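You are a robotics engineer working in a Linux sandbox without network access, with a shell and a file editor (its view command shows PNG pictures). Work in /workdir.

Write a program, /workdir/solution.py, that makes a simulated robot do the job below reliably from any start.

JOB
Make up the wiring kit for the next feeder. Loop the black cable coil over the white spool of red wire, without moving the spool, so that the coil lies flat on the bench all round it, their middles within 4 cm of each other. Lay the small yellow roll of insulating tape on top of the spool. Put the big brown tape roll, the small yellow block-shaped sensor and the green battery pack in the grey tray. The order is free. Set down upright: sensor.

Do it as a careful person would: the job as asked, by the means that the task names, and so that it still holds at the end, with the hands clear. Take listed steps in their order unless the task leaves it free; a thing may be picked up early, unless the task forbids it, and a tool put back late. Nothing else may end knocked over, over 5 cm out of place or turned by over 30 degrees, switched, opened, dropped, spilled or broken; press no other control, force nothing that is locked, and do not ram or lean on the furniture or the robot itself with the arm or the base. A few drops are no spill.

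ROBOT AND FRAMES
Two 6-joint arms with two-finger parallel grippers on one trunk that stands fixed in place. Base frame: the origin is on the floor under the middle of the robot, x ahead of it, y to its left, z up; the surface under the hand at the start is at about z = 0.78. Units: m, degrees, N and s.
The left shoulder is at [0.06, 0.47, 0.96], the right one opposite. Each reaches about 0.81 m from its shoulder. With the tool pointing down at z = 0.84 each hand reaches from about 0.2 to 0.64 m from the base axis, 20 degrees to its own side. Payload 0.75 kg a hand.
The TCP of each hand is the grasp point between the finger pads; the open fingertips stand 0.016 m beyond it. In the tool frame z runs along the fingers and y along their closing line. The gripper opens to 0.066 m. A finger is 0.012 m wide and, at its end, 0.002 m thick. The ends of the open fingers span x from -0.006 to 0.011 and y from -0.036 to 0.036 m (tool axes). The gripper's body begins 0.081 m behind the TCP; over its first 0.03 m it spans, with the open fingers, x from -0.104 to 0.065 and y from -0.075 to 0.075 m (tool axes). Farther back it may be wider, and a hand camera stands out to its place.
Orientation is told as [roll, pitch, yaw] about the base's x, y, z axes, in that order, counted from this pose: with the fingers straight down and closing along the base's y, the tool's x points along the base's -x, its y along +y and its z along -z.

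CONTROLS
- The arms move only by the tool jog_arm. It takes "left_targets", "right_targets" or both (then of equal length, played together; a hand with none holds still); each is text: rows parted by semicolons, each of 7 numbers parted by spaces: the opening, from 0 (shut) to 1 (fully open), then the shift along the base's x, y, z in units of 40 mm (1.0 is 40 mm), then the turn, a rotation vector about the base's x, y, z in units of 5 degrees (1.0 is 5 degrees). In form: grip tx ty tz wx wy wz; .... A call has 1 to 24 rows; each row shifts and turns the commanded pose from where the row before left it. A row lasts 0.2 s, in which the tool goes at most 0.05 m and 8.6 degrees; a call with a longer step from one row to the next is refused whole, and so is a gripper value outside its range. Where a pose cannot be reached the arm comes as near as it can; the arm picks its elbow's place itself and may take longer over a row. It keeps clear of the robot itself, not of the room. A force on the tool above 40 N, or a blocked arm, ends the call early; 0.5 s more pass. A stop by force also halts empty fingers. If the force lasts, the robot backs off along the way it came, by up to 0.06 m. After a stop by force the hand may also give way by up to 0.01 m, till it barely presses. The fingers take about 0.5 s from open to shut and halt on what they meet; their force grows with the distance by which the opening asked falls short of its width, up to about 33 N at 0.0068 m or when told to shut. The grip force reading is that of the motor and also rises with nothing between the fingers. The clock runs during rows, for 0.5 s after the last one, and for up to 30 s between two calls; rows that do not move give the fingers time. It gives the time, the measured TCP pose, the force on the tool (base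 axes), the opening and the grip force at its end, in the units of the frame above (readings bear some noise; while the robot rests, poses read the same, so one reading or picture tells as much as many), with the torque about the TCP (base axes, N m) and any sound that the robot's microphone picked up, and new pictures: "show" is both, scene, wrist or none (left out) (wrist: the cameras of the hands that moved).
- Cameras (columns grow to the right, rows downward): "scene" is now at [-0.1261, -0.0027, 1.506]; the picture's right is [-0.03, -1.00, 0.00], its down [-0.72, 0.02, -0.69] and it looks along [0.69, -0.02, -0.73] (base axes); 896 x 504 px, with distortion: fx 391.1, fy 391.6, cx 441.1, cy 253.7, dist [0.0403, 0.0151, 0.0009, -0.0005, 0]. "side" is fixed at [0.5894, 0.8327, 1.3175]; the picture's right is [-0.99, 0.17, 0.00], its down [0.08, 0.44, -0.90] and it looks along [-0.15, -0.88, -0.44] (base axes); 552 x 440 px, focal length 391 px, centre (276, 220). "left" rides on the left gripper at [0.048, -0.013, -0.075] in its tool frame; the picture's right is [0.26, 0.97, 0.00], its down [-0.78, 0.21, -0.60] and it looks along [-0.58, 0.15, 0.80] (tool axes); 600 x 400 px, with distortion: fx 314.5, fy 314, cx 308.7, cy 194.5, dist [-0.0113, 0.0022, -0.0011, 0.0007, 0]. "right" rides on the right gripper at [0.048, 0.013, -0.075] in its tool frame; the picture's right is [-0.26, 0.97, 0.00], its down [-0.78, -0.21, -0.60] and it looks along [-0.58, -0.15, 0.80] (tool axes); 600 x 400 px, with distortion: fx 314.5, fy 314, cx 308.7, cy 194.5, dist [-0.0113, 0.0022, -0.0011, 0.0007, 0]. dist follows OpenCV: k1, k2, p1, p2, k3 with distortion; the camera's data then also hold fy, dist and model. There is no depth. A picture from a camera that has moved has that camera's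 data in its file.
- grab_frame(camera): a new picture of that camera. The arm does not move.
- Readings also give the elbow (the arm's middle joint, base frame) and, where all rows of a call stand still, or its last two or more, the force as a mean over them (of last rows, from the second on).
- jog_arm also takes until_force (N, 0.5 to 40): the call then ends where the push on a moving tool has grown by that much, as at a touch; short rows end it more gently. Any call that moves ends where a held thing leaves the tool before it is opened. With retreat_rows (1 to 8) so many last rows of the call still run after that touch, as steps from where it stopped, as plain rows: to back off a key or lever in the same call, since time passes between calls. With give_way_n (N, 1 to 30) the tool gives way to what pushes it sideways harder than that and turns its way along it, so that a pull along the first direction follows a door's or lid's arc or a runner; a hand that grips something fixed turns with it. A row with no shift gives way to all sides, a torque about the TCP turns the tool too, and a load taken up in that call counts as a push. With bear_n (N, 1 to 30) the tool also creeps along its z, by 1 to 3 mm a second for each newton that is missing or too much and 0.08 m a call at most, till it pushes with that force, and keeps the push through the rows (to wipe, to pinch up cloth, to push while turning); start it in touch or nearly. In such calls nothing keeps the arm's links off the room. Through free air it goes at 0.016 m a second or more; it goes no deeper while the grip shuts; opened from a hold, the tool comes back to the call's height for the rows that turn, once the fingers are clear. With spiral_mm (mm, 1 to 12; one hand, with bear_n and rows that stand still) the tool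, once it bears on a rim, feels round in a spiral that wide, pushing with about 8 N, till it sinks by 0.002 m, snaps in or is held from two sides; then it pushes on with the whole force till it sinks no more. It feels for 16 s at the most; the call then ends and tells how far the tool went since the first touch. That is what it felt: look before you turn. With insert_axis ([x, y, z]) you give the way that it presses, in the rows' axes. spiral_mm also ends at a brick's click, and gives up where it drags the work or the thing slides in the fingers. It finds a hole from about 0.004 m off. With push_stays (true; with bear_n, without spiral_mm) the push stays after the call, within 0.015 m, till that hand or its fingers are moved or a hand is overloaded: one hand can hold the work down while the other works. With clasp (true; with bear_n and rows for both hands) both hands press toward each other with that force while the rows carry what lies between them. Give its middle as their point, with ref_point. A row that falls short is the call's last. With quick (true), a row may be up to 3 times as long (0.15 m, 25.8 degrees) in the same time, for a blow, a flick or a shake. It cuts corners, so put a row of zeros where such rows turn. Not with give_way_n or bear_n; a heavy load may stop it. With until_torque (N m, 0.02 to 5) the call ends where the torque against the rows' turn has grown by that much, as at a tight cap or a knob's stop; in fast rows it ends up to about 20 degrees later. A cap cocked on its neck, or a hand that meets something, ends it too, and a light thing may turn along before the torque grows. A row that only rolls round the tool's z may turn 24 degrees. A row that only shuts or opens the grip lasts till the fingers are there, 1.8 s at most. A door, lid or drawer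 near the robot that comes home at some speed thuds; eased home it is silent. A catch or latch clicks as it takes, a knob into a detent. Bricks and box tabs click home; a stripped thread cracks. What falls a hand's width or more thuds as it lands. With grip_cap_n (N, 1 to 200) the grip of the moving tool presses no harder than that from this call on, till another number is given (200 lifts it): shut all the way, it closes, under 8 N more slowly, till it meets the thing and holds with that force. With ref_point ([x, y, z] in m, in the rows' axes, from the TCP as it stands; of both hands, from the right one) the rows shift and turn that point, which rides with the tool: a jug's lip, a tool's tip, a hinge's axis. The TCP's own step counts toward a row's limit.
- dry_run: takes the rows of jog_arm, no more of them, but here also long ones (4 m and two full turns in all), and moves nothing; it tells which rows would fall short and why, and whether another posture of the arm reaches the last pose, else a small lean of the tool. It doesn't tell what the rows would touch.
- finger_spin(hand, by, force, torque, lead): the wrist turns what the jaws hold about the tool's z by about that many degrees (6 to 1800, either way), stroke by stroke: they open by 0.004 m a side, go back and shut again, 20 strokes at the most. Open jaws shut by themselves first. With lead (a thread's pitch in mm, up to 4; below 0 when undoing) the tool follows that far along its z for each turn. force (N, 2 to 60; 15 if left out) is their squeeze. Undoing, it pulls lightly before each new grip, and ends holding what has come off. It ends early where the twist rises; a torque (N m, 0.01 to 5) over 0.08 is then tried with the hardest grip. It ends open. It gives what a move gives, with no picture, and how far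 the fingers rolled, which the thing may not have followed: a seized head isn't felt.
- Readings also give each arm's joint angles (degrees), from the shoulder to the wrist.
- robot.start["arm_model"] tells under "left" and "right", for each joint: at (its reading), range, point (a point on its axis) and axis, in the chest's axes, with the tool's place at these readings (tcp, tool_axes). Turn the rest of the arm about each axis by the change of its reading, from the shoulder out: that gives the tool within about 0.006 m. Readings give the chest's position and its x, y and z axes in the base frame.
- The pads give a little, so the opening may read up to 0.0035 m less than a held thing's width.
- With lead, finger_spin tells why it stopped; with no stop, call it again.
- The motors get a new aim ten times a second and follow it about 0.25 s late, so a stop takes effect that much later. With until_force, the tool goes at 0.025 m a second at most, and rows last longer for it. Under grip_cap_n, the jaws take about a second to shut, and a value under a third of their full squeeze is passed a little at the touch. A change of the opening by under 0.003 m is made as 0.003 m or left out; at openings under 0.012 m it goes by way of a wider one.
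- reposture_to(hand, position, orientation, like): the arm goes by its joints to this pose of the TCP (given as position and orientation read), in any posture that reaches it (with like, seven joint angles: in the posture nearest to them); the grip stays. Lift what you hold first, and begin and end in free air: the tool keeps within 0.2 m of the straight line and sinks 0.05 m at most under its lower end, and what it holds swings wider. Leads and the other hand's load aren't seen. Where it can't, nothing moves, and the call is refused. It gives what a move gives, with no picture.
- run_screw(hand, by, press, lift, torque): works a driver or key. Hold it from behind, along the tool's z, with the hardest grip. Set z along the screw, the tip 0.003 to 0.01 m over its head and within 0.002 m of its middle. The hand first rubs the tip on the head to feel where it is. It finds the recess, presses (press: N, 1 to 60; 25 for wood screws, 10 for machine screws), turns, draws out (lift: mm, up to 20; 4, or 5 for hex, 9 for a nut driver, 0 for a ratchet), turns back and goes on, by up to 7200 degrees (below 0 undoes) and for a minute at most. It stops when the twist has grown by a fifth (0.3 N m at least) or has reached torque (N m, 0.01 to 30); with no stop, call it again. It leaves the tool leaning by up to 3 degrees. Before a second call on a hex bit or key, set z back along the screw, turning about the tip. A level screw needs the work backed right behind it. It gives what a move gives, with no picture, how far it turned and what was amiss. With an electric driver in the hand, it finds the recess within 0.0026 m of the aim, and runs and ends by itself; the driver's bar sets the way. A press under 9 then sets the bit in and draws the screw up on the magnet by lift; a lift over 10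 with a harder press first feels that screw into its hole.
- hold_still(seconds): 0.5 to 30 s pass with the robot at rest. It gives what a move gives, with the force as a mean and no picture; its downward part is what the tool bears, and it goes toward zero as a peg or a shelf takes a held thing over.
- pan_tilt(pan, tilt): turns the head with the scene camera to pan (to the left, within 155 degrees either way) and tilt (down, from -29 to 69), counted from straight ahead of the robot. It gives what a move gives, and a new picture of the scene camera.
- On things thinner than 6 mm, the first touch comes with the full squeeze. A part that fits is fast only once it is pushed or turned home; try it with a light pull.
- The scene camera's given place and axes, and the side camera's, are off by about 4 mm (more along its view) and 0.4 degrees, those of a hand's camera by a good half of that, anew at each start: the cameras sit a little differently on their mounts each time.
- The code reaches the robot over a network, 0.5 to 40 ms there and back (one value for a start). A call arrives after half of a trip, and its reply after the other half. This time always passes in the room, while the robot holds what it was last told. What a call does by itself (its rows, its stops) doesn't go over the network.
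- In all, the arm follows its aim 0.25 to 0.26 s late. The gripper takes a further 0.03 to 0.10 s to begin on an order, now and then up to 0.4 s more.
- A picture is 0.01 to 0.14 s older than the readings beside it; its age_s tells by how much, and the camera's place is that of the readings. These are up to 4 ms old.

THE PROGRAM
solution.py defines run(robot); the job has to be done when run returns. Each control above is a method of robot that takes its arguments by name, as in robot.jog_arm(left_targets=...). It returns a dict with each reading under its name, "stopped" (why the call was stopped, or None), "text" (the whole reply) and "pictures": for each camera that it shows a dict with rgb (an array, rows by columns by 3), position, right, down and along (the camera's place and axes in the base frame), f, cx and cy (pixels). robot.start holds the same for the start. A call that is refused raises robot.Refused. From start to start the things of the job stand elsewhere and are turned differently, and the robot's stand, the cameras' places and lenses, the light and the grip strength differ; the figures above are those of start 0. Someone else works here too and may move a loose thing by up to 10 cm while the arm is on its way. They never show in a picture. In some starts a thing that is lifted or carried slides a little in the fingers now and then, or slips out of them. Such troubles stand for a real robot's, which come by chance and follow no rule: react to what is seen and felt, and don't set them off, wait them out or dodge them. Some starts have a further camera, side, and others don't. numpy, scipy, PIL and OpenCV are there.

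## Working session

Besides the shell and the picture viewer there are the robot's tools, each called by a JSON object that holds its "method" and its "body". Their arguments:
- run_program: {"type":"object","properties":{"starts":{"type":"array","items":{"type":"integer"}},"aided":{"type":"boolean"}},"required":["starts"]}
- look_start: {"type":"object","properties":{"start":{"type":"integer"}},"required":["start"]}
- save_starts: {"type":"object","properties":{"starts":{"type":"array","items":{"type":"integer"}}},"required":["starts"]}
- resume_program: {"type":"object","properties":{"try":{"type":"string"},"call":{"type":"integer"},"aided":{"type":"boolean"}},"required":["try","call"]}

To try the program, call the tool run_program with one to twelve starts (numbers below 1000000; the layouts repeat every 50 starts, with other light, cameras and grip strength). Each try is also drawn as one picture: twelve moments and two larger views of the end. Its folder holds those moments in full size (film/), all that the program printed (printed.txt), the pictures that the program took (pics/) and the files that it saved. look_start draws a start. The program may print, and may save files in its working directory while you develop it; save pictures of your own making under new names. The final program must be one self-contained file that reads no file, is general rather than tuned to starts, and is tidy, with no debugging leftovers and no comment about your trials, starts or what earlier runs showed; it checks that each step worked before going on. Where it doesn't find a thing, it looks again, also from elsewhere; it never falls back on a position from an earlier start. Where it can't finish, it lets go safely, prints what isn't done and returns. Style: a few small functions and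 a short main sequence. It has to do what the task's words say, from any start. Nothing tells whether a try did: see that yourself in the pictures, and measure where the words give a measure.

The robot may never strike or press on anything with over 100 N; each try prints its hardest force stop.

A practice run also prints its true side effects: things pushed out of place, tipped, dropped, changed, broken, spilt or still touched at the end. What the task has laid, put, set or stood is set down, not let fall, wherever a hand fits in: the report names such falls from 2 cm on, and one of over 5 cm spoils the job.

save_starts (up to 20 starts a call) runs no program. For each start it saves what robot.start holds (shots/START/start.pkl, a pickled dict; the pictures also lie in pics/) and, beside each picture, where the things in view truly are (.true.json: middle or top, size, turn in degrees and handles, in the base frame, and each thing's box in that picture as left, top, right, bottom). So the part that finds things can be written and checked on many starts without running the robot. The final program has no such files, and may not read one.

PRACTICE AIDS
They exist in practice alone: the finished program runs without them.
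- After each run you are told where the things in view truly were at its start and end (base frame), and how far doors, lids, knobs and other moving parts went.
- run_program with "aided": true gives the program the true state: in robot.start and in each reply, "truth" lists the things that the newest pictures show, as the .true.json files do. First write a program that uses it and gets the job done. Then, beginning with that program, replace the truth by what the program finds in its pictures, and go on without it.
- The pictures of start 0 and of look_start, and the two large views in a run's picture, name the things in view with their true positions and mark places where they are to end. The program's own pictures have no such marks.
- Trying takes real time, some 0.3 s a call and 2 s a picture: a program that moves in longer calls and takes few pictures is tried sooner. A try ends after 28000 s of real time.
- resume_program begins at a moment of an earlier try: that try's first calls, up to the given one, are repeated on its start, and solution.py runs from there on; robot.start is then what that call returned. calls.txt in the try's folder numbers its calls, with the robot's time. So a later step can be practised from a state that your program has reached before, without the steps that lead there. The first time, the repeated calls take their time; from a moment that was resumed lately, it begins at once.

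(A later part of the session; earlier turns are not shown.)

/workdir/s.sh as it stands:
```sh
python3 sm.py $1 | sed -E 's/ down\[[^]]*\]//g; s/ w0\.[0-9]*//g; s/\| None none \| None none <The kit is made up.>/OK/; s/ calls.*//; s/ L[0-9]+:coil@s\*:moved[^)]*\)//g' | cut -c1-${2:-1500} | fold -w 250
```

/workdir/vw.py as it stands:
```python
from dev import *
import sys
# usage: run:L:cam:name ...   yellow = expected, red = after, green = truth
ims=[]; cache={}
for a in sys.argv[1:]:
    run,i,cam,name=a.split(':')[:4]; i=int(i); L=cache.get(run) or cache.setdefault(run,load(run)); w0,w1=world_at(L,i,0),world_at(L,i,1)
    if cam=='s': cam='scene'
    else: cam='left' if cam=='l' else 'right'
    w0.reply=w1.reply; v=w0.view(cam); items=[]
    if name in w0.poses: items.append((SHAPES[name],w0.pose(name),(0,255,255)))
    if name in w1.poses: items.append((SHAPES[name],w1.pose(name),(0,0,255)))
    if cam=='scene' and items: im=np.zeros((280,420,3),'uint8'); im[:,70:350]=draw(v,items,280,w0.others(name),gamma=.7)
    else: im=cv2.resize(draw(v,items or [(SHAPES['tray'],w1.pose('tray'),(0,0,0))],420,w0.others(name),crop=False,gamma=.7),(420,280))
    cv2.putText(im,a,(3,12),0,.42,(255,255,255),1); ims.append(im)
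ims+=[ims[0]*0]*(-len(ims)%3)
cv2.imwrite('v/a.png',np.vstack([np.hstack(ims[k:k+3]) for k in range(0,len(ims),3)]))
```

{"method": "run_program", "body": {"starts": [79,129,105,100,126,104,85,82,83,84,86,87], "aided": true}}

```text
start 79: the program ran to its end; ended at 485 s after 229 calls; force stops 0; side effects: none; picture: runs/032_start79/film.png
truly, at the start (base frame, m): tied cable coil middle [0.415, -0.316, 0.805], turned -101.0 degrees; assembly bench near end top [0.65, -0.15, 0.78], turned 180.0 degrees; insulating tape middle [0.331, -0.039, 0.789], turned -155.0 degrees; wire spool middle [0.496, -0.031, 0.812], turned 180.0 degrees; tape roll middle [0.311, 0.187, 0.804], turned 129.0 degrees; parts tray top [0.656, 0.082, 0.784], turned -100.0 degrees; new photo sensor middle [0.462, 0.206, 0.797], turned -179.0 degrees; driver battery middle [0.541, 0.28, 0.804], turned 70.0 degrees; rubber stamp middle [0.45, 0.5, 0.819], turned 180.0 degrees; parts tray middle [0.656, 0.082, 0.795], turned -100.0 degrees
truly, at the end (base frame, m): tied cable coil middle [0.496, -0.033, 0.805], turned -88.0 degrees; assembly bench near end top [0.65, -0.15, 0.78], turned 180.0 degrees; insulating tape middle [0.498, -0.029, 0.853], turned -175.0 degrees; wire spool middle [0.497, -0.031, 0.812], turned 180.0 degrees; tape roll middle [0.66, 0.076, 0.807], turned -143.0 degrees; parts tray top [0.663, 0.116, 0.784], turned -81.0 degrees; new photo sensor middle [0.619, 0.169, 0.8], turned -172.0 degrees; driver battery middle [0.679, 0.178, 0.807], turned -171.0 degrees; test feeder plug middle [0.45, -0.55, 0.828], turned 180.0 degrees; rubber stamp middle [0.45, 0.5, 0.819], turned 180.0 degrees; ink pad middle [0.41, 0.67, 0.788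], turned 180.0 degrees; test feeder outfeed shaft middle [0.504, -0.777, 0.896], turned to 0.0 degrees (shut 0.0, open 360.0); test feeder outfeed shaft middle [0.539, -0.777, 0.913], turned to 0.0 degrees (shut 0.0, open 360.0); test feeder outfeed shaft middle [0.575, -0.777, 0.931], turned to 0.0 degrees (shut 0.0, open 360.0); test feeder gate knob middle [0.6, -0.808, 1.138], turned to 90.0 degrees (shut 0.0, open 180.0); test feeder outfeed shaft middle [0.611, -0.777, 0.949], turned to 0.0 degrees (shut 0.0, open 360.0)
truly, parts that move: test feeder outfeed shaft turns from 0 (shut) to 360 (open) degrees: 0 at the start, 0 to 0 on the way, 0 at the end; test feeder outfeed shaft turns from 0 (shut) to 360 (open) degrees: 0 at the start, 0 to 0 on the way, 0 at the end; test feeder gate slides from 0 (shut) to 8 (open) mm: 3.7 at the start, 3.7 to 3.7 on the way, 3.7 at the end; test feeder outfeed shaft turns from 0 (shut) to 360 (open) degrees: 0 at the start, 0 to 0 on the way, 0 at the end; test feeder outfeed shaft turns from 0 (shut) to 360 (open) degrees: 0 at the start, 0 to 0 on the way, 0 at the end; test feeder outfeed shaft turns from 0 (shut) to 360 (open) degrees: 0 at the start, 0 to 0 on the way, 0 at the end; test feeder gate knob turns from 0 (shut) to 180 (open) degrees: 90 at the start, 90 to 90 on the way, 90 at the end; test feeder outfeed shaft turns from 0 (shut) to 360 (open) degrees: 0 at the start, 0 to 0 on the way, 0 at the end

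start 129: the program ran to its end; ended at 502 s after 238 calls; force stops 0; side effects: none; picture: runs/032_start129/film.png
truly, at the start (base frame, m): tied cable coil middle [0.415, -0.316, 0.805], turned -101.0 degrees; assembly bench near end top [0.65, -0.15, 0.78], turned 180.0 degrees; insulating tape middle [0.331, -0.039, 0.789], turned -155.0 degrees; wire spool middle [0.496, -0.031, 0.812], turned 180.0 degrees; tape roll middle [0.311, 0.187, 0.804], turned 129.0 degrees; parts tray top [0.656, 0.082, 0.784], turned -100.0 degrees; new photo sensor middle [0.462, 0.206, 0.797], turned -179.0 degrees; driver battery middle [0.541, 0.28, 0.804], turned 70.0 degrees; rubber stamp middle [0.45, 0.5, 0.819], turned 180.0 degrees; parts tray middle [0.656, 0.082, 0.795], turned -100.0 degrees; pliers middle [0.699, 0.407, 0.788], turned 180.0 degrees
truly, at the end (base frame, m): tied cable coil middle [0.495, -0.028, 0.805], turned -104.0 degrees; assembly bench near end top [0.65, -0.15, 0.78], turned 180.0 degrees; insulating tape middle [0.499, -0.029, 0.853], turned -174.0 degrees; wire spool middle [0.496, -0.031, 0.812], turned 180.0 degrees; tape roll middle [0.673, 0.083, 0.807], turned 135.0 degrees; parts tray top [0.66, 0.123, 0.784], turned -81.0 degrees; new photo sensor middle [0.612, 0.171, 0.8], turned -82.0 degrees; driver battery middle [0.667, 0.181, 0.807], turned -171.0 degrees; test feeder plug middle [0.45, -0.55, 0.828], turned 180.0 degrees; rubber stamp middle [0.45, 0.5, 0.819], turned 180.0 degrees; ink pad middle [0.41, 0.67, 0.788], turned 180.0 degrees; test feeder outfeed shaft middle [0.504, -0.777, 0.896], turned to 0.0 degrees (shut 0.0, open 360.0); test feeder outfeed shaft middle [0.539, -0.777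, 0.913], turned to 0.0 degrees (shut 0.0, open 360.0); test feeder outfeed shaft middle [0.575, -0.777, 0.931], turned to 0.0 degrees (shut 0.0, open 360.0); test feeder gate knob middle [0.6, -0.808, 1.138], turned to 90.0 degrees (shut 0.0, open 180.0); test feeder outfeed shaft middle [0.611, -0.777, 0.949], turned to 0.0 degrees (shut 0.0, open 360.0)
truly, parts that move: test feeder outfeed shaft turns from 0 (shut) to 360 (open) degrees: 0 at the start, 0 to 0 on the way, 0 at the end; test feeder outfeed shaft turns from 0 (shut) to 360 (open) degrees: 0 at the start, 0 to 0 on the way, 0 at the end; test feeder outfeed shaft turns from 0 (shut) to 360 (open) degrees: 0 at the start, 0 to 0 on the way, 0 at the end; test feeder gate knob turns from 0 (shut) to 180 (open) degrees: 90 at the start, 90 to 90 on the way, 90 at the end; test feeder gate slides from 0 (shut) to 8 (open) mm: 3.7 at the start, 3.7 to 3.7 on the way, 3.7 at the end; test feeder outfeed shaft turns from 0 (shut) to 360 (open) degrees: 0 at the start, 0 to 0 on the way, 0 at the end; test feeder outfeed shaft turns from 0 (shut) to 360 (open) degrees: 0 at the start, 0 to 0 on the way, 0 at the end

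start 105: the program ran to its end; ended at 489 s after 233 calls; force stops 0; side effects: none; picture: runs/032_start105/film.png
truly, at the start (base frame, m): tied cable coil middle [0.457, -0.413, 0.805], turned -82.0 degrees; assembly bench near end top [0.6, -0.25, 0.78], turned 180.0 degrees; insulating tape middle [0.271, -0.295, 0.789], turned 31.0 degrees; wire spool middle [0.476, -0.134, 0.812], turned 180.0 degrees; tape roll middle [0.257, 0.068, 0.804], turned 98.0 degrees; parts tray top [0.516, 0.043, 0.784], turned -16.0 degrees; new photo sensor middle [0.283, 0.335, 0.797], turned 171.0 degrees; driver battery middle [0.313, 0.203, 0.804], turned -41.0 degrees; parts tray middle [0.516, 0.043, 0.795], turned -16.0 degrees; rubber stamp middle [0.4, 0.4, 0.819], turned 180.0 degrees; pliers middle [0.649, 0.307, 0.788], turned 180.0 degrees
truly, at the end (base frame, m): tied cable coil middle [0.474, -0.138, 0.805], turned -96.0 degrees; assembly bench near end top [0.6, -0.25, 0.78], turned 180.0 degrees; insulating tape middle [0.477, -0.133, 0.853], turned 30.0 degrees; wire spool middle [0.476, -0.134, 0.812], turned 180.0 degrees; tape roll middle [0.554, 0.051, 0.807], turned -162.0 degrees; parts tray top [0.52, 0.056, 0.784], turned -15.0 degrees; new photo sensor middle [0.481, 0.113, 0.8], turned 164.0 degrees; driver battery middle [0.462, 0.061, 0.807], turned -105.0 degrees; test feeder plug middle [0.4, -0.65, 0.828], turned 180.0 degrees; ink pad middle [0.36, 0.57, 0.788], turned 180.0 degrees; rubber stamp middle [0.4, 0.4, 0.819], turned 180.0 degrees; test feeder outfeed shaft middle [0.454, -0.877, 0.896], turned to 0.0 degrees (shut 0.0, open 360.0); test feeder outfeed shaft middle [0.489, -0.877, 0.913], turned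 to 0.0 degrees (shut 0.0, open 360.0); test record pad middle [0.62, 0.59, 0.783], turned 180.0 degrees; test feeder outfeed shaft middle [0.525, -0.877, 0.931], turned to 0.0 degrees (shut 0.0, open 360.0); test record pad middle [0.62, 0.45, 0.783], turned 180.0 degrees
truly, parts that move: test feeder outfeed shaft turns from 0 (shut) to 360 (open) degrees: 0 at the start, 0 to 0 on the way, 0 at the end; test feeder outfeed shaft turns from 0 (shut) to 360 (open) degrees: 0 at the start, 0 to 0 on the way, 0 at the end; test feeder outfeed shaft turns from 0 (shut) to 360 (open) degrees: 0 at the start, 0 to 0 on the way, 0 at the end; test feeder outfeed shaft turns from 0 (shut) to 360 (open) degrees: 0 at the start, 0 to 0 on the way, 0 at the end; test feeder gate slides from 0 (shut) to 8 (open) mm: 3.7 at the start, 3.7 to 3.7 on the way, 3.7 at the end; test feeder gate knob turns from 0 (shut) to 180 (open) degrees: 90 at the start, 90 to 90 on the way, 90 at the end; test feeder outfeed shaft turns from 0 (shut) to 360 (open) degrees: 0 at the start, 0 to 0 on the way, 0 at the end; test feeder outfeed shaft turns from 0 (shut) to 360 (open) degrees: 0 at the start, 0 to 0 on the way, 0 at the end

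start 100: the program ran to its end; ended at 486 s after 227 calls; force stops 0; side effects: none; picture: runs/032_start100/film.png
truly, at the start (base frame, m): tied cable coil middle [0.472, -0.365, 0.805], turned -94.0 degrees; assembly bench near end top [0.6, -0.2, 0.78], turned -180.0 degrees; insulating tape middle [0.318, -0.147, 0.789], turned -68.0 degrees; wire spool middle [0.521, -0.145, 0.812], turned -180.0 degrees; tape roll middle [0.311, 0.112, 0.804], turned 5.0 degrees; parts tray top [0.582, 0.053, 0.784], turned 25.0 degrees; new photo sensor middle [0.311, 0.21, 0.797], turned -58.0 degrees; driver battery middle [0.473, 0.279, 0.804], turned 57.0 degrees; rubber stamp middle [0.4, 0.45, 0.819], turned -180.0 degrees; parts tray middle [0.582, 0.053, 0.795], turned 25.0 degrees; pliers middle [0.649, 0.358, 0.788], turned 180.0 degrees
truly, at the end (base frame, m): tied cable coil middle [0.517, -0.149, 0.805], turned -62.0 degrees; assembly bench near end top [0.6, -0.2, 0.78], turned -180.0 degrees; insulating tape middle [0.524, -0.145, 0.853], turned -82.0 degrees; wire spool middle [0.521, -0.145, 0.812], turned -180.0 degrees; tape roll middle [0.611, 0.087, 0.807], turned 92.0 degrees; parts tray top [0.574, 0.075, 0.784], turned 15.0 degrees; new photo sensor middle [0.511, 0.101, 0.8], turned 14.0 degrees; driver battery middle [0.528, 0.044, 0.807], turned 135.0 degrees; test feeder plug middle [0.4, -0.6, 0.828], turned -180.0 degrees; ink pad middle [0.36, 0.62, 0.788], turned -180.0 degrees; rubber stamp middle [0.4, 0.45, 0.819], turned -180.0 degrees; test feeder outfeed shaft middle [0.454, -0.827, 0.896], turned to 0.0 degrees (shut 0.0, open 360.0); test feeder outfeed shaft middle [0.489, -0.827, 0.913], turned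 to 0.0 degrees (shut 0.0, open 360.0); test feeder outfeed shaft middle [0.526, -0.827, 0.931], turned to 0.0 degrees (shut 0.0, open 360.0); test feeder outfeed shaft middle [0.561, -0.827, 0.949], turned to 0.0 degrees (shut 0.0, open 360.0); test feeder gate middle [0.574, -0.827, 1.171], slid to 0.0037 (shut 0.0, open 0.008)
truly, parts that move: test feeder outfeed shaft turns from 0 (shut) to 360 (open) degrees: 0 at the start, 0 to 0 on the way, 0 at the end; test feeder outfeed shaft turns from 0 (shut) to 360 (open) degrees: 0 at the start, 0 to 0 on the way, 0 at the end; test feeder gate knob turns from 0 (shut) to 180 (open) degrees: 90 at the start, 90 to 90 on the way, 90 at the end; test feeder gate slides from 0 (shut) to 8 (open) mm: 3.7 at the start, 3.7 to 3.7 on the way, 3.7 at the end; test feeder outfeed shaft turns from 0 (shut) to 360 (open) degrees: 0 at the start, 0 to 0 on the way, 0 at the end; test feeder outfeed shaft turns from 0 (shut) to 360 (open) degrees: 0 at the start, 0 to 0 on the way, 0 at the end; test feeder outfeed shaft turns from 0 (shut) to 360 (open) degrees: 0 at the start, 0 to 0 on the way, 0 at the end; test feeder outfeed shaft turns from 0 (shut) to 360 (open) degrees: 0 at the start, 0 to 0 on the way, 0 at the end

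start 126: the program ran to its end; ended at 442 s after 201 calls; force stops 0; side effects: none; picture: runs/032_start126/film.png
truly, at the start (base frame, m): tied cable coil middle [0.482, -0.256, 0.805], turned -25.0 degrees; assembly bench near end top [0.6, -0.15, 0.78], turned 180.0 degrees; insulating tape middle [0.253, -0.036, 0.789], turned 4.0 degrees; wire spool middle [0.557, -0.002, 0.812], turned 180.0 degrees; tape roll middle [0.322, 0.19, 0.804], turned -166.0 degrees; parts tray top [0.578, 0.2, 0.784], turned -149.0 degrees; new photo sensor middle [0.277, 0.433, 0.797], turned -117.0 degrees; driver battery middle [0.428, 0.399, 0.804], turned 1.0 degrees; rubber stamp middle [0.4, 0.5, 0.819], turned 180.0 degrees; parts tray middle [0.578, 0.2, 0.795], turned -149.0 degrees; pliers middle [0.649, 0.407, 0.788], turned 180.0 degrees; test record pad middle [0.62, 0.55, 0.783], turned 180.0 degrees
truly, at the end (base frame, m): tied cable coil middle [0.558, -0.008, 0.805], turned -4.0 degrees; assembly bench near end top [0.6, -0.15, 0.78], turned 180.0 degrees; insulating tape middle [0.558, -0.001, 0.853], turned 82.0 degrees; wire spool middle [0.557, -0.002, 0.812], turned 180.0 degrees; tape roll middle [0.61, 0.218, 0.807], turned -150.0 degrees; parts tray top [0.576, 0.203, 0.784], turned -160.0 degrees; new photo sensor middle [0.514, 0.226, 0.8], turned -160.0 degrees; driver battery middle [0.531, 0.168, 0.807], turned -55.0 degrees; test feeder plug middle [0.4, -0.55, 0.828], turned 180.0 degrees; rubber stamp middle [0.4, 0.5, 0.819], turned 180.0 degrees; test feeder outfeed shaft middle [0.454, -0.777, 0.896], turned to 0.0 degrees (shut 0.0, open 360.0); ink pad middle [0.36, 0.67, 0.788], turned 180.0 degrees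; test feeder outfeed shaft middle [0.489, -0.777, 0.913], turned to 0.0 degrees (shut 0.0, open 360.0); test feeder outfeed shaft middle [0.525, -0.777, 0.931], turned to 0.0 degrees (shut 0.0, open 360.0); test feeder outfeed shaft middle [0.561, -0.777, 0.949], turned to 0.0 degrees (shut 0.0, open 360.0); test feeder gate knob middle [0.55, -0.808, 1.138], turned to 90.0 degrees (shut 0.0, open 180.0)
truly, parts that move: test feeder outfeed shaft turns from 0 (shut) to 360 (open) degrees: 0 at the start, 0 to 0 on the way, 0 at the end; test feeder outfeed shaft turns from 0 (shut) to 360 (open) degrees: 0 at the start, 0 to 0 on the way, 0 at the end; test feeder outfeed shaft turns from 0 (shut) to 360 (open) degrees: 0 at the start, 0 to 0 on the way, 0 at the end; test feeder gate knob turns from 0 (shut) to 180 (open) degrees: 90 at the start, 90 to 90 on the way, 90 at the end; test feeder outfeed shaft turns from 0 (shut) to 360 (open) degrees: 0 at the start, 0 to 0 on the way, 0 at the end; test feeder gate slides from 0 (shut) to 8 (open) mm: 3.7 at the start, 3.7 to 3.7 on the way, 3.7 at the end; test feeder outfeed shaft turns from 0 (shut) to 360 (open) degrees: 0 at the start, 0 to 0 on the way, 0 at the end; test feeder outfeed shaft turns from 0 (shut) to 360 (open) degrees: 0 at the start, 0 to 0 on the way, 0 at the end

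start 104: the program ran to its end; ended at 471 s after 226 calls; force stops 0; side effects: none; picture: runs/032_start104/film.png
truly, at the start (base frame, m): tied cable coil middle [0.45, -0.32, 0.805], turned 180.0 degrees; assembly bench near end top [0.65, -0.15, 0.78], turned 180.0 degrees; insulating tape middle [0.435, -0.147, 0.789], turned -147.0 degrees; wire spool middle [0.602, -0.07, 0.812], turned 180.0 degrees; tape roll middle [0.38, 0.199, 0.804], turned 72.0 degrees; parts tray top [0.6, 0.147, 0.784], turned -107.0 degrees; new photo sensor middle [0.393, 0.291, 0.797], turned 15.0 degrees; driver battery middle [0.523, 0.458, 0.804], turned -83.0 degrees; parts tray middle [0.6, 0.147, 0.795], turned -107.0 degrees; rubber stamp middle [0.45, 0.5, 0.819], turned 180.0 degrees
truly, at the end (base frame, m): tied cable coil middle [0.601, -0.072, 0.805], turned -167.0 degrees; insulating tape middle [0.603, -0.065, 0.853], turned -122.0 degrees; wire spool middle [0.602, -0.07, 0.812], turned 180.0 degrees; tape roll middle [0.588, 0.126, 0.807], turned 37.0 degrees; parts tray top [0.599, 0.159, 0.784], turned -102.0 degrees; new photo sensor middle [0.567, 0.22, 0.8], turned 78.0 degrees; driver battery middle [0.62, 0.215, 0.807], turned 168.0 degrees; test feeder plug middle [0.45, -0.55, 0.828], turned 180.0 degrees; rubber stamp middle [0.45, 0.5, 0.819], turned 180.0 degrees; ink pad middle [0.41, 0.67, 0.788], turned 180.0 degrees; test feeder outfeed shaft middle [0.504, -0.777, 0.896], turned to 0.0 degrees (shut 0.0, open 360.0); test feeder outfeed shaft middle [0.539, -0.777, 0.913], turned to 0.0 degrees (shut 0.0, open 360.0); test feeder outfeed shaft middle [0.575, -0.777, 0.931], turned to 0.0 degrees (shut 0.0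, open 360.0); test feeder outfeed shaft middle [0.611, -0.777, 0.949], turned to 0.0 degrees (shut 0.0, open 360.0); test feeder gate knob middle [0.6, -0.808, 1.138], turned to 90.0 degrees (shut 0.0, open 180.0); test feeder gate middle [0.624, -0.777, 1.171], slid to 0.0037 (shut 0.0, open 0.008)
truly, parts that move: test feeder outfeed shaft turns from 0 (shut) to 360 (open) degrees: 0 at the start, 0 to 0 on the way, 0 at the end; test feeder outfeed shaft turns from 0 (shut) to 360 (open) degrees: 0 at the start, 0 to 0 on the way, 0 at the end; test feeder outfeed shaft turns from 0 (shut) to 360 (open) degrees: 0 at the start, 0 to 0 on the way, 0 at the end; test feeder outfeed shaft turns from 0 (shut) to 360 (open) degrees: 0 at the start, 0 to 0 on the way, 0 at the end; test feeder gate knob turns from 0 (shut) to 180 (open) degrees: 90 at the start, 90 to 90 on the way, 90 at the end; test feeder gate slides from 0 (shut) to 8 (open) mm: 3.7 at the start, 3.7 to 3.7 on the way, 3.7 at the end; test feeder outfeed shaft turns from 0 (shut) to 360 (open) degrees: 0 at the start, 0 to 0 on the way, 0 at the end

start 85: the program ran to its end; ended at 425 s after 207 calls; force stops 0; side effects: none; picture: runs/032_start85/film.png
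truly, at the start (base frame, m): tied cable coil middle [0.377, -0.27, 0.805], turned -5.0 degrees; assembly bench near end top [0.6, -0.2, 0.78], turned 180.0 degrees; insulating tape middle [0.319, -0.062, 0.789], turned -98.0 degrees; wire spool middle [0.486, -0.058, 0.812], turned 180.0 degrees; tape roll middle [0.292, 0.123, 0.804], turned -175.0 degrees; parts tray top [0.488, 0.118, 0.784], turned 22.0 degrees; new photo sensor middle [0.217, 0.306, 0.797], turned 24.0 degrees; driver battery middle [0.443, 0.315, 0.804], turned 33.0 degrees; parts tray middle [0.488, 0.118, 0.795], turned 22.0 degrees; rubber stamp middle [0.4, 0.45, 0.819], turned 180.0 degrees
truly, at the end (base frame, m): tied cable coil middle [0.486, -0.062, 0.805], turned -2.0 degrees; assembly bench near end top [0.6, -0.2, 0.78], turned 180.0 degrees; insulating tape middle [0.485, -0.059, 0.853], turned -113.0 degrees; wire spool middle [0.486, -0.058, 0.812], turned 180.0 degrees; tape roll middle [0.508, 0.151, 0.807], turned -157.0 degrees; parts tray top [0.471, 0.144, 0.784], turned 18.0 degrees; new photo sensor middle [0.444, 0.093, 0.8], turned 48.0 degrees; driver battery middle [0.412, 0.147, 0.807], turned -71.0 degrees; test feeder plug middle [0.4, -0.6, 0.828], turned 180.0 degrees; rubber stamp middle [0.4, 0.45, 0.819], turned 180.0 degrees; ink pad middle [0.36, 0.62, 0.788], turned 180.0 degrees; test feeder outfeed shaft middle [0.454, -0.827, 0.896], turned to 0.0 degrees (shut 0.0, open 360.0); test feeder outfeed shaft middle [0.489, -0.827, 0.913], turned to 0.0 degrees (shut 0.0, open 360.0); test feeder outfeed shaft middle [0.525, -0.827, 0.931], turned to 0.0 degrees (shut 0.0, open 360.0); test feeder outfeed shaft middle [0.561, -0.827, 0.949], turned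 to 0.0 degrees (shut 0.0, open 360.0); test feeder gate middle [0.574, -0.827, 1.171], slid to 0.0037 (shut 0.0, open 0.008)
truly, parts that move: test feeder outfeed shaft turns from 0 (shut) to 360 (open) degrees: 0 at the start, 0 to 0 on the way, 0 at the end; test feeder outfeed shaft turns from 0 (shut) to 360 (open) degrees: 0 at the start, 0 to 0 on the way, 0 at the end; test feeder outfeed shaft turns from 0 (shut) to 360 (open) degrees: 0 at the start, 0 to 0 on the way, 0 at the end; test feeder outfeed shaft turns from 0 (shut) to 360 (open) degrees: 0 at the start, 0 to 0 on the way, 0 at the end; test feeder gate knob turns from 0 (shut) to 180 (open) degrees: 90 at the start, 90 to 90 on the way, 90 at the end; test feeder gate slides from 0 (shut) to 8 (open) mm: 3.7 at the start, 3.7 to 3.7 on the way, 3.7 at the end; test feeder outfeed shaft turns from 0 (shut) to 360 (open) degrees: 0 at the start, 0 to 0 on the way, 0 at the end; test feeder outfeed shaft turns from 0 (shut) to 360 (open) degrees: 0 at the start, 0 to 0 on the way, 0 at the end

start 82: the program ran to its end; ended at 454 s after 206 calls; force stops 0; side effects: none; picture: runs/032_start82/film.png
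truly, at the start (base frame, m): tied cable coil middle [0.45, -0.367, 0.805], turned -99.0 degrees; assembly bench near end top [0.6, -0.2, 0.78], turned 180.0 degrees; insulating tape middle [0.251, -0.117, 0.789], turned 168.0 degrees; wire spool middle [0.371, -0.107, 0.812], turned 180.0 degrees; tape roll middle [0.294, 0.124, 0.804], turned -34.0 degrees; parts tray top [0.586, 0.061, 0.784], turned 175.0 degrees; new photo sensor middle [0.324, 0.299, 0.797], turned 125.0 degrees; driver battery middle [0.455, 0.246, 0.804], turned -172.0 degrees; parts tray middle [0.586, 0.061, 0.795], turned 175.0 degrees; rubber stamp middle [0.4, 0.45, 0.819], turned 180.0 degrees
truly, at the end (base frame, m): tied cable coil middle [0.371, -0.109, 0.805], turned -131.0 degrees; assembly bench near end top [0.6, -0.2, 0.78], turned 180.0 degrees; insulating tape middle [0.372, -0.107, 0.853], turned 153.0 degrees; wire spool middle [0.371, -0.107, 0.812], turned 180.0 degrees; tape roll middle [0.596, 0.086, 0.807], turned 26.0 degrees; parts tray top [0.564, 0.074, 0.784], turned -180.0 degrees; new photo sensor middle [0.509, 0.116, 0.8], turned 179.0 degrees; driver battery middle [0.513, 0.054, 0.807], turned 135.0 degrees; test feeder plug middle [0.4, -0.6, 0.828], turned 180.0 degrees; ink pad middle [0.36, 0.62, 0.788], turned 180.0 degrees; rubber stamp middle [0.4, 0.45, 0.819], turned 180.0 degrees; test feeder outfeed shaft middle [0.454, -0.827, 0.896], turned to 0.0 degrees (shut 0.0, open 360.0); test feeder outfeed shaft middle [0.489, -0.827, 0.913], turned to 0.0 degrees (shut 0.0, open 360.0); test feeder outfeed shaft middle [0.525, -0.827, 0.931], turned to 0.0 degrees (shut 0.0, open 360.0); test feeder outfeed shaft middle [0.561, -0.827, 0.949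], turned to 0.0 degrees (shut 0.0, open 360.0); test feeder gate middle [0.574, -0.827, 1.171], slid to 0.0037 (shut 0.0, open 0.008)
truly, parts that move: test feeder outfeed shaft turns from 0 (shut) to 360 (open) degrees: 0 at the start, 0 to 0 on the way, 0 at the end; test feeder outfeed shaft turns from 0 (shut) to 360 (open) degrees: 0 at the start, 0 to 0 on the way, 0 at the end; test feeder gate knob turns from 0 (shut) to 180 (open) degrees: 90 at the start, 90 to 90 on the way, 90 at the end; test feeder gate slides from 0 (shut) to 8 (open) mm: 3.7 at the start, 3.7 to 3.7 on the way, 3.7 at the end; test feeder outfeed shaft turns from 0 (shut) to 360 (open) degrees: 0 at the start, 0 to 0 on the way, 0 at the end; test feeder outfeed shaft turns from 0 (shut) to 360 (open) degrees: 0 at the start, 0 to 0 on the way, 0 at the end; test feeder outfeed shaft turns from 0 (shut) to 360 (open) degrees: 0 at the start, 0 to 0 on the way, 0 at the end; test feeder outfeed shaft turns from 0 (shut) to 360 (open) degrees: 0 at the start, 0 to 0 on the way, 0 at the end

start 83: the program ran to its end; ended at 393 s after 178 calls; force stops 0; side effects: none; picture: runs/032_start83/film.png
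truly, at the start (base frame, m): tied cable coil middle [0.447, -0.35, 0.805], turned 162.0 degrees; assembly bench near end top [0.6, -0.25, 0.78], turned -180.0 degrees; insulating tape middle [0.25, -0.224, 0.789], turned -3.0 degrees; wire spool middle [0.507, -0.132, 0.812], turned -180.0 degrees; tape roll middle [0.342, 0.104, 0.804], turned -176.0 degrees; parts tray top [0.565, 0.095, 0.784], turned 158.0 degrees; new photo sensor middle [0.24, 0.249, 0.797], turned 33.0 degrees; driver battery middle [0.297, 0.354, 0.804], turned -62.0 degrees; rubber stamp middle [0.4, 0.4, 0.819], turned -180.0 degrees; parts tray middle [0.565, 0.095, 0.795], turned 158.0 degrees
truly, at the end (base frame, m): tied cable coil middle [0.506, -0.135, 0.805], turned -141.0 degrees; assembly bench near end top [0.6, -0.25, 0.78], turned -180.0 degrees; insulating tape middle [0.507, -0.125, 0.853], turned -21.0 degrees; wire spool middle [0.507, -0.132, 0.812], turned 180.0 degrees; tape roll middle [0.596, 0.082, 0.807], turned -132.0 degrees; parts tray top [0.565, 0.095, 0.784], turned 158.0 degrees; new photo sensor middle [0.504, 0.081, 0.8], turned 112.0 degrees; driver battery middle [0.524, 0.136, 0.807], turned -23.0 degrees; test feeder plug middle [0.4, -0.65, 0.828], turned -180.0 degrees; ink pad middle [0.36, 0.57, 0.788], turned -180.0 degrees; rubber stamp middle [0.4, 0.4, 0.819], turned -180.0 degrees; test feeder outfeed shaft middle [0.454, -0.877, 0.896], turned to 0.0 degrees (shut 0.0, open 360.0); test feeder outfeed shaft middle [0.489, -0.877, 0.913], turned to 0.0 degrees (shut 0.0, open 360.0); test feeder outfeed shaft middle [0.526, -0.877, 0.931], turned to 0.0 degrees (shut 0.0, open 360.0); test record pad middle [0.62, 0.59, 0.783], turned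 -180.0 degrees; test record pad middle [0.62, 0.45, 0.783], turned -180.0 degrees
truly, parts that move: test feeder outfeed shaft turns from 0 (shut) to 360 (open) degrees: 0 at the start, 0 to 0 on the way, 0 at the end; test feeder outfeed shaft turns from 0 (shut) to 360 (open) degrees: 0 at the start, 0 to 0 on the way, 0 at the end; test feeder outfeed shaft turns from 0 (shut) to 360 (open) degrees: 0 at the start, 0 to 0 on the way, 0 at the end; test feeder outfeed shaft turns from 0 (shut) to 360 (open) degrees: 0 at the start, 0 to 0 on the way, 0 at the end; test feeder gate slides from 0 (shut) to 8 (open) mm: 3.7 at the start, 3.7 to 3.7 on the way, 3.7 at the end; test feeder outfeed shaft turns from 0 (shut) to 360 (open) degrees: 0 at the start, 0 to 0 on the way, 0 at the end; test feeder gate knob turns from 0 (shut) to 180 (open) degrees: 90 at the start, 90 to 90 on the way, 90 at the end

start 84: the program ran to its end; ended at 475 s after 217 calls; force stops 0; side effects: none; picture: runs/032_start84/film.png
truly, at the start (base frame, m): tied cable coil middle [0.462, -0.363, 0.805], turned 173.0 degrees; assembly bench near end top [0.6, -0.2, 0.78], turned 180.0 degrees; insulating tape middle [0.255, -0.307, 0.789], turned 18.0 degrees; wire spool middle [0.526, -0.12, 0.812], turned 180.0 degrees; tape roll middle [0.388, 0.111, 0.804], turned 77.0 degrees; parts tray top [0.625, 0.078, 0.784], turned -164.0 degrees; new photo sensor middle [0.361, 0.294, 0.797], turned 146.0 degrees; driver battery middle [0.32, 0.435, 0.804], turned -105.0 degrees; parts tray middle [0.625, 0.078, 0.795], turned -164.0 degrees; rubber stamp middle [0.4, 0.45, 0.819], turned 180.0 degrees
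truly, at the end (base frame, m): tied cable coil middle [0.525, -0.124, 0.805], turned -141.0 degrees; assembly bench near end top [0.6, -0.2, 0.78], turned 180.0 degrees; insulating tape middle [0.526, -0.119, 0.853], turned 15.0 degrees; wire spool middle [0.526, -0.12, 0.812], turned 180.0 degrees; tape roll middle [0.634, 0.117, 0.807], turned 132.0 degrees; parts tray top [0.601, 0.104, 0.784], turned -164.0 degrees; new photo sensor middle [0.538, 0.129, 0.8], turned -165.0 degrees; driver battery middle [0.555, 0.072, 0.807], turned -45.0 degrees; test feeder plug middle [0.4, -0.6, 0.828], turned 180.0 degrees; rubber stamp middle [0.4, 0.45, 0.819], turned 180.0 degrees; ink pad middle [0.36, 0.62, 0.788], turned 180.0 degrees; test feeder outfeed shaft middle [0.454, -0.827, 0.896], turned to 0.0 degrees (shut 0.0, open 360.0); test feeder outfeed shaft middle [0.489, -0.827, 0.913], turned to 0.0 degrees (shut 0.0, open 360.0); test feeder outfeed shaft middle [0.525, -0.827, 0.931], turned to 0.0 degrees (shut 0.0, open 360.0); test feeder outfeed shaft middle [0.561, -0.827, 0.949], turned to 0.0 degrees (shut 0.0, open 360.0); test feeder gate middle [0.574, -0.827, 1.171], slid to 0.0037 (shut 0.0, open 0.008)
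truly, parts that move: test feeder outfeed shaft turns from 0 (shut) to 360 (open) degrees: 0 at the start, 0 to 0 on the way, 0 at the end; test feeder gate knob turns from 0 (shut) to 180 (open) degrees: 90 at the start, 90 to 90 on the way, 90 at the end; test feeder gate slides from 0 (shut) to 8 (open) mm: 3.7 at the start, 3.7 to 3.7 on the way, 3.7 at the end; test feeder outfeed shaft turns from 0 (shut) to 360 (open) degrees: 0 at the start, 0 to 0 on the way, 0 at the end; test feeder outfeed shaft turns from 0 (shut) to 360 (open) degrees: 0 at the start, 0 to 0 on the way, 0 at the end; test feeder outfeed shaft turns from 0 (shut) to 360 (open) degrees: 0 at the start, 0 to 0 on the way, 0 at the end; test feeder outfeed shaft turns from 0 (shut) to 360 (open) degrees: 0 at the start, 0 to 0 on the way, 0 at the end; test feeder outfeed shaft turns from 0 (shut) to 360 (open) degrees: 0 at the start, 0 to 0 on the way, 0 at the end

start 86: the program ran to its end; ended at 376 s after 176 calls; force stops 0; side effects: none; picture: runs/032_start86/film.png
truly, at the start (base frame, m): tied cable coil middle [0.423, -0.258, 0.805], turned 86.0 degrees; assembly bench near end top [0.6, -0.15, 0.78], turned -180.0 degrees; insulating tape middle [0.313, -0.073, 0.789], turned 69.0 degrees; wire spool middle [0.434, -0.025, 0.812], turned -180.0 degrees; tape roll middle [0.281, 0.195, 0.804], turned 143.0 degrees; parts tray top [0.509, 0.224, 0.784], turned -170.0 degrees; new photo sensor middle [0.339, 0.39, 0.797], turned 85.0 degrees; driver battery middle [0.42, 0.384, 0.804], turned 180.0 degrees; rubber stamp middle [0.4, 0.5, 0.819], turned -180.0 degrees; parts tray middle [0.509, 0.224, 0.795], turned -170.0 degrees; pliers middle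 [0.649, 0.408, 0.788], turned 180.0 degrees
truly, at the end (base frame, m): tied cable coil middle [0.435, -0.028, 0.805], turned 45.0 degrees; assembly bench near end top [0.6, -0.15, 0.78], turned -180.0 degrees; insulating tape middle [0.435, -0.024, 0.853], turned 58.0 degrees; wire spool middle [0.434, -0.025, 0.812], turned 180.0 degrees; tape roll middle [0.546, 0.225, 0.807], turned 168.0 degrees; parts tray top [0.509, 0.224, 0.784], turned -170.0 degrees; new photo sensor middle [0.465, 0.168, 0.8], turned 9.0 degrees; driver battery middle [0.451, 0.236, 0.807], turned 100.0 degrees; test feeder plug middle [0.4, -0.55, 0.828], turned -180.0 degrees; rubber stamp middle [0.4, 0.5, 0.819], turned -180.0 degrees; ink pad middle [0.36, 0.67, 0.788], turned -180.0 degrees; test feeder outfeed shaft middle [0.454, -0.777, 0.896], turned to 0.0 degrees (shut 0.0, open 360.0); test feeder outfeed shaft middle [0.489, -0.777, 0.913], turned to 0.0 degrees (shut 0.0, open 360.0); test feeder outfeed shaft middle [0.526, -0.777, 0.931], turned to 0.0 degrees (shut 0.0, open 360.0); test feeder gate middle [0.574, -0.777, 1.171], slid to 0.0037 (shut 0.0, open 0.008); test feeder outfeed shaft middle [0.561, -0.777, 0.949], turned to 0.0 degrees (shut 0.0, open 360.0)
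truly, parts that move: test feeder outfeed shaft turns from 0 (shut) to 360 (open) degrees: 0 at the start, 0 to 0 on the way, 0 at the end; test feeder outfeed shaft turns from 0 (shut) to 360 (open) degrees: 0 at the start, 0 to 0 on the way, 0 at the end; test feeder outfeed shaft turns from 0 (shut) to 360 (open) degrees: 0 at the start, 0 to 0 on the way, 0 at the end; test feeder outfeed shaft turns from 0 (shut) to 360 (open) degrees: 0 at the start, 0 to 0 on the way, 0 at the end; test feeder gate slides from 0 (shut) to 8 (open) mm: 3.7 at the start, 3.7 to 3.7 on the way, 3.7 at the end

start 87: the program ran to its end; ended at 495 s after 222 calls; force stops 0; side effects: none; picture: runs/032_start87/film.png
truly, at the start (base frame, m): tied cable coil middle [0.478, -0.354, 0.805], turned -98.0 degrees; assembly bench near end top [0.6, -0.2, 0.78], turned 180.0 degrees; insulating tape middle [0.295, -0.136, 0.789], turned 59.0 degrees; wire spool middle [0.446, -0.046, 0.812], turned 180.0 degrees; tape roll middle [0.397, 0.185, 0.804], turned -84.0 degrees; parts tray top [0.651, 0.086, 0.784], turned -4.0 degrees; new photo sensor middle [0.26, 0.232, 0.797], turned -114.0 degrees; driver battery middle [0.508, 0.331, 0.804], turned -133.0 degrees; rubber stamp middle [0.4, 0.45, 0.819], turned 180.0 degrees; parts tray middle [0.651, 0.086, 0.795], turned -4.0 degrees
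truly, at the end (base frame, m): tied cable coil middle [0.445, -0.044, 0.805], turned -146.0 degrees; assembly bench near end top [0.6, -0.2, 0.78], turned 180.0 degrees; insulating tape middle [0.446, -0.046, 0.853], turned 44.0 degrees; wire spool middle [0.446, -0.046, 0.812], turned 180.0 degrees; tape roll middle [0.666, 0.115, 0.807], turned -72.0 degrees; new photo sensor middle [0.569, 0.156, 0.8], turned 12.0 degrees; driver battery middle [0.569, 0.096, 0.807], turned 176.0 degrees; test feeder plug middle [0.4, -0.6, 0.828], turned 180.0 degrees; rubber stamp middle [0.4, 0.45, 0.819], turned 180.0 degrees; ink pad middle [0.36, 0.62, 0.788], turned 180.0 degrees; test feeder outfeed shaft middle [0.454, -0.827, 0.896], turned to 0.0 degrees (shut 0.0, open 360.0); test feeder outfeed shaft middle [0.489, -0.827, 0.913], turned to 0.0 degrees (shut 0.0, open 360.0); test feeder outfeed shaft middle [0.525, -0.827, 0.931], turned to 0.0 degrees (shut 0.0, open 360.0); test feeder outfeed shaft middle [0.561, -0.827, 0.949], turned to 0.0 degrees (shut 0.0, open 360.0); test feeder gate middle [0.574, -0.827, 1.171], slid to 0.0037 (shut 0.0, open 0.008); test feeder gate knob middle [0.55, -0.858, 1.138], turned to 90.0 degrees (shut 0.0, open 180.0)
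truly, parts that move: test feeder gate slides from 0 (shut) to 8 (open) mm: 3.7 at the start, 3.7 to 3.7 on the way, 3.7 at the end; test feeder gate knob turns from 0 (shut) to 180 (open) degrees: 90 at the start, 90 to 90 on the way, 90 at the end; test feeder outfeed shaft turns from 0 (shut) to 360 (open) degrees: 0 at the start, 0 to 0 on the way, 0 at the end; test feeder outfeed shaft turns from 0 (shut) to 360 (open) degrees: 0 at the start, 0 to 0 on the way, 0 at the end; test feeder outfeed shaft turns from 0 (shut) to 360 (open) degrees: 0 at the start, 0 to 0 on the way, 0 at the end; test feeder outfeed shaft turns from 0 (shut) to 360 (open) degrees: 0 at the start, 0 to 0 on the way, 0 at the end; test feeder outfeed shaft turns from 0 (shut) to 360 (open) degrees: 0 at the start, 0 to 0 on the way, 0 at the end; test feeder outfeed shaft turns from 0 (shut) to 360 (open) degrees: 0 at the start, 0 to 0 on the way, 0 at the end
```

```bash
cd /workdir; ./s.sh 032 900; cat sm.py
```

```text
== 032_start100 | tray l0.8 t20 | tape r1.7 t-0 | coil r2.9 t-8 sag15 | roll l2.5 t35 | sensor l0.6 t15 | battery l1.8 t30 L40:batt@l:moved0.48/0.4e(-6,24,0,89d) <the battery (moved)> | battery l2.9 t22 L41:batt@s:moved0.64/1.0e(2,0,0,-2d) <the batte
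ry (moved)> | battery l1.8 t30 OK <cpu 142
== 032_start104 | tray l0.3 t10 | tape r3.6 t42 L7:tape@r:moved0.62/0.3e(-2,6,0) <the tape (moved)> | tape r3.5 t42 | coil r4.0 t-8 sag15 {c110 miss -0.2 -2.2 -7.2} | roll l1.4 t20 L29:roll@l*:moved0.36/0.4e(-8,2,-2 tilt 10/4) | sensor l0.5 t7 | batt
ery l2.2 t23 OK <cpu 132
== 032_start105 | tray l0.2 t-0 | tape r1.6 t-0 | coil r2.9 t-8 sag17 | roll l1.8 t28 | sensor l0.5 t7 L32:sens@s:moved0.67/1.0e(-5,-2,1,9d) <the sensor (moved)> | sensor l0.4 t7 | battery l1.4 t15 OK <cpu 140
== 032_start126 | tray l0.3 t-0 | tape l3.7 t42 | coil r4.7 t-8 sag19 {c87 miss -2.6 -2.6 -6.8} | roll l1.1 t-10 | sensor l0.4 t8 | battery l0.9 t8 OK <cpu 135
== 032_start129 | tray l7.2 t28 | tape r2.8 t28 | coil r2.8 t-8 sag24 | roll l4.3 t35 | NUDGE l3.6 t35 | sensor l2.1 t23 | battery l2.3 t38 L45:batt@l*:moved0.39/0.7e(1,0,-12,1d tilt 19/2) OK <cpu 143
== 032_start79 | tray l10.1 t28 | tape r2.8 t28 | coil r2.9 t-8 sag7 | roll l5.2 t35 | NUDGE l3.9 t42 | sensor l2.1 t30 | battery l5.2 t38 L44:batt@l*:moved0.48/0.7e(-4,2,-2,-0d tilt 10/0) OK <cpu 141
== 032_start82 | tray l0.5 t10 | tape r1.5 t-0 | coil r2.5 t-8 sag17 | roll l2.7 t35 L26:roll@l*:moved0.47/0.2e(2,-8,-8 tilt 4/1) | sensor l1.0 t15 L32:sens@s:moved0.68/1.0e(4,-3,0,-1d) <the sensor (moved)> | sensor l1.0 t15 | battery l2.6 t30 OK <cp
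u 138
== 032_start83 | tape r2.1 t10 | coil r2.7 t-0 sag21 | roll l2.5 t35 L20:roll@l*:moved0.80/0.3e(4,-2,1 tilt 5/6) | sensor l1.8 t-15 | battery l3.1 t15 OK <cpu 124
== 032_start84 | tray l1.2 t20 | tape r2.4 t10 | coil r2.6 t-8 sag17 | roll l2.8 t35 | sensor l0.7 t15 | battery l2.7 t30 L39:batt@l:moved0.44/0.9e(0,5,0,-0d) <the battery (moved)> | battery l2.7 t30 OK <cpu 136
== 032_start85 | tray l0.5 t-0 | tape r2.4 t-10 | coil r2.7 t-0 sag17 | roll l0.7 t0 | sensor l1.7 t-15 | battery l0.8 t7 OK <cpu 117
== 032_start86 | tape r2.0 t10 | coil r2.8 t-0 sag14 | roll l0.7 t-0 | sensor l0.5 t0 | battery l0.4 t8 OK <cpu 119
== 032_start87 | tray l2.6 t20 | tape r2.2 t-10 | coil r2.8 t-8 sag29 | roll l3.1 t28 L23:roll@l:gone0.00/0.6e(-2,-96,0) <the roll (gone)> L24:roll@s:found0.78/1.0e(-2,5,0) | roll l3.2 t28 | NUDGE l2.2 t35 | sensor l2.1 t22 | battery l1.9 t30 OK <cpu
 151
import sys,glob,re
def summ(d):
    out=[]; worst=0
    for l in open(d+'/out.txt'):
        l=l.strip()
        if l.startswith('PLAN'):
            a=l.split(); out.append(f"| {a[1]} "+(f'{a[2][0]}{a[4]} t{a[6]}' if len(a)>3 else 'none'))
        elif re.match(r'L\d+ ',l):
            n=l.split()[0]
            for m in re.findall(r'[a-z]{4}@.\*?:(?:moved|gone|found)[^ ]*(?: tilt [^ ]*)?',l):
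                if 'found' in m and n=='L0' and float(m.split('found')[1][:4])>.4: continue
                out.append(n+':'+m)
            held=re.findall(r'[a-z]{4}@.\*:[^ ]*?(e\([^)]*\))',l)
            if held: last=held[-1]
        elif l.startswith('shut'): out.append('w'+l.split()[3])
        elif l.startswith('goal'):
            if 'coil' in l: out.append('sag'+l.split('sag')[1].split()[0])
        elif l.startswith('let go'):
            a=l.split(); out.append(f"down[{locals().get('last','')} low{a[5]} t{a[7]}]")
        elif l.startswith('move'):
            a=re.findall(r'-?\d+\.\d*',l)
            if max(abs(float(x)) for x in a[1:4])>max(6,2500*float(a[0])): out.append('{'+l.split()[1]+' miss '+' '.join(a[1:4])+'}')
        elif l.startswith('!!'): out.append('!!'+re.sub(r'stopped in row \d+ | \(the readings.*|; the commanded.*one','',l[2:])[:110].replace('the force on the tool passed its limit at','F').replace(' hand)',')'))
        elif 'arm stopped' in l: pass
        else: out.append('<'+l[:150].replace('Setback: ','').replace(' is not where it was','')+'>')
    return ' '.join(out)
for a in sys.argv[1:]:
    for d in sorted(glob.glob(f'/workdir/runs/{a}*')): print('==',d.split('/')[-1],summ(d))
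```

```bash
cd /workdir; export OMP_NUM_THREADS=1; grep -E "L(39|40|41|42) " runs/032_start100/out.txt | cut -c1-400; grep -E "L(5|6|7|8) " runs/032_start104/out.txt | cut -c1-400;  grep -E "L(38|39|40) " runs/032_start84/out.txt | cut -c1-400; python3 vw.py 032_start100:40:l:battery 032_start100:40:s:battery 032_start104:6:r:tape 032_start104:7:r:tape 032_start84:39:l:battery 032_start129:45:l:battery
```

```text
  L39 c183 t379 l spoo@s:0.52/0.6 coil@s:0.63/0.9 roll@s:0.78/1.0 tape@s:0.68/1.0 tray@s:0.57/0.9 stam@s:0.76/1.0 sens@s:0.68/1.0
  L40 c186 t385 l spoo@s:0.51/0.6 coil@s:0.64/0.9 roll@s:0.78/1.0 tape@s:0.68/1.0 tray@s:0.55/0.9 stam@s:0.76/1.0 sens@s:0.67/1.0 batt@l:moved0.48/0.4e(-6,24,0,89d)
  L41 c193 t406 l spoo@s:0.51/0.6 coil@s:0.63/0.9 roll@s:0.79/1.0 tape@s:0.68/1.0 tray@s:0.57/0.9 batt@s:moved0.64/1.0e(2,0,0,-2d) sens@s:0.68/1.0 batt@l:0.48/1.0e(2,-1,0,-0d)
  L42 c198 t422 l spoo@s:0.51/0.6 coil@s:0.65/0.9 roll@s:0.78/1.0 tape@s:0.68/1.0 tray@s:0.56/0.9 stam@s:0.76/1.0 batt@s:0.65/1.0 sens@s:0.68/1.0 batt@l:0.56/1.0e(1,-2,0,-0d)
  L5 c30 t66 l spoo@s:0.71/1.0 coil@s:0.74/1.0 roll@s:0.78/1.0 tape@s:0.75/1.0 tray@s:0.63/0.9 stam@s:0.80/1.0 batt@s:0.60/1.0 sens@s:0.75/1.0 tray@l:0.87/0.4e(-4,8,0,0d)
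  L6 c35 t80 r spoo@s:0.75/0.6 roll@s:0.75/1.0 tray@s:0.57/1.0 stam@s:0.81/1.0 batt@s:0.60/1.0 sens@s:0.75/1.0 tape@r:0.82/1.0e(0,7,1)
  L7 c38 t87 r spoo@s:0.75/0.7 roll@s:0.75/1.0 tray@s:0.56/1.0 stam@s:0.81/1.0 batt@s:0.59/1.0 sens@s:0.75/1.0 tape@r:moved0.62/0.3e(-2,6,0)
  L8 c45 t100 r spoo@s:0.78/0.6 roll@s:0.74/1.0 tray@s:0.56/1.0 stam@s:0.81/1.0 batt@s:0.60/1.0 sens@s:0.74/1.0 coil@r:0.45/0.5e(2,5,-1) tape@r:0.66/0.9e(-1,5,0)
  L38 c176 t374 l spoo@s:0.53/0.6 coil@s:0.76/0.9 roll@s:0.75/1.0 tape@s:0.69/1.0 tray@s:0.50/0.9 sens@s:0.64/1.0 stam@l:0.70/0.7e(4,6,-5,1d) batt@l:0.80/0.8e(2,4,0,-0d)
  L39 c178 t378 l spoo@s:0.53/0.6 coil@s:0.75/0.9 roll@s:0.74/1.0 tape@s:0.70/1.0 tray@s:0.51/0.9 sens@s:0.64/1.0 stam@l:0.55/0.6e(5,6,-5,1d) batt@l:moved0.44/0.9e(0,5,0,-0d)
  L40 c185 t398 l spoo@s:0.52/0.6 coil@s:0.77/0.9 roll@s:0.75/1.0 tape@s:0.70/1.0 tray@s:0.51/0.9 stam@s:0.75/1.0 batt@s:0.62/1.0 sens@s:0.64/1.0 stam@l:0.53/0.9e(5,2,-5,1d) batt@l:0.48/1.0e(2,0,0,-0d)
```

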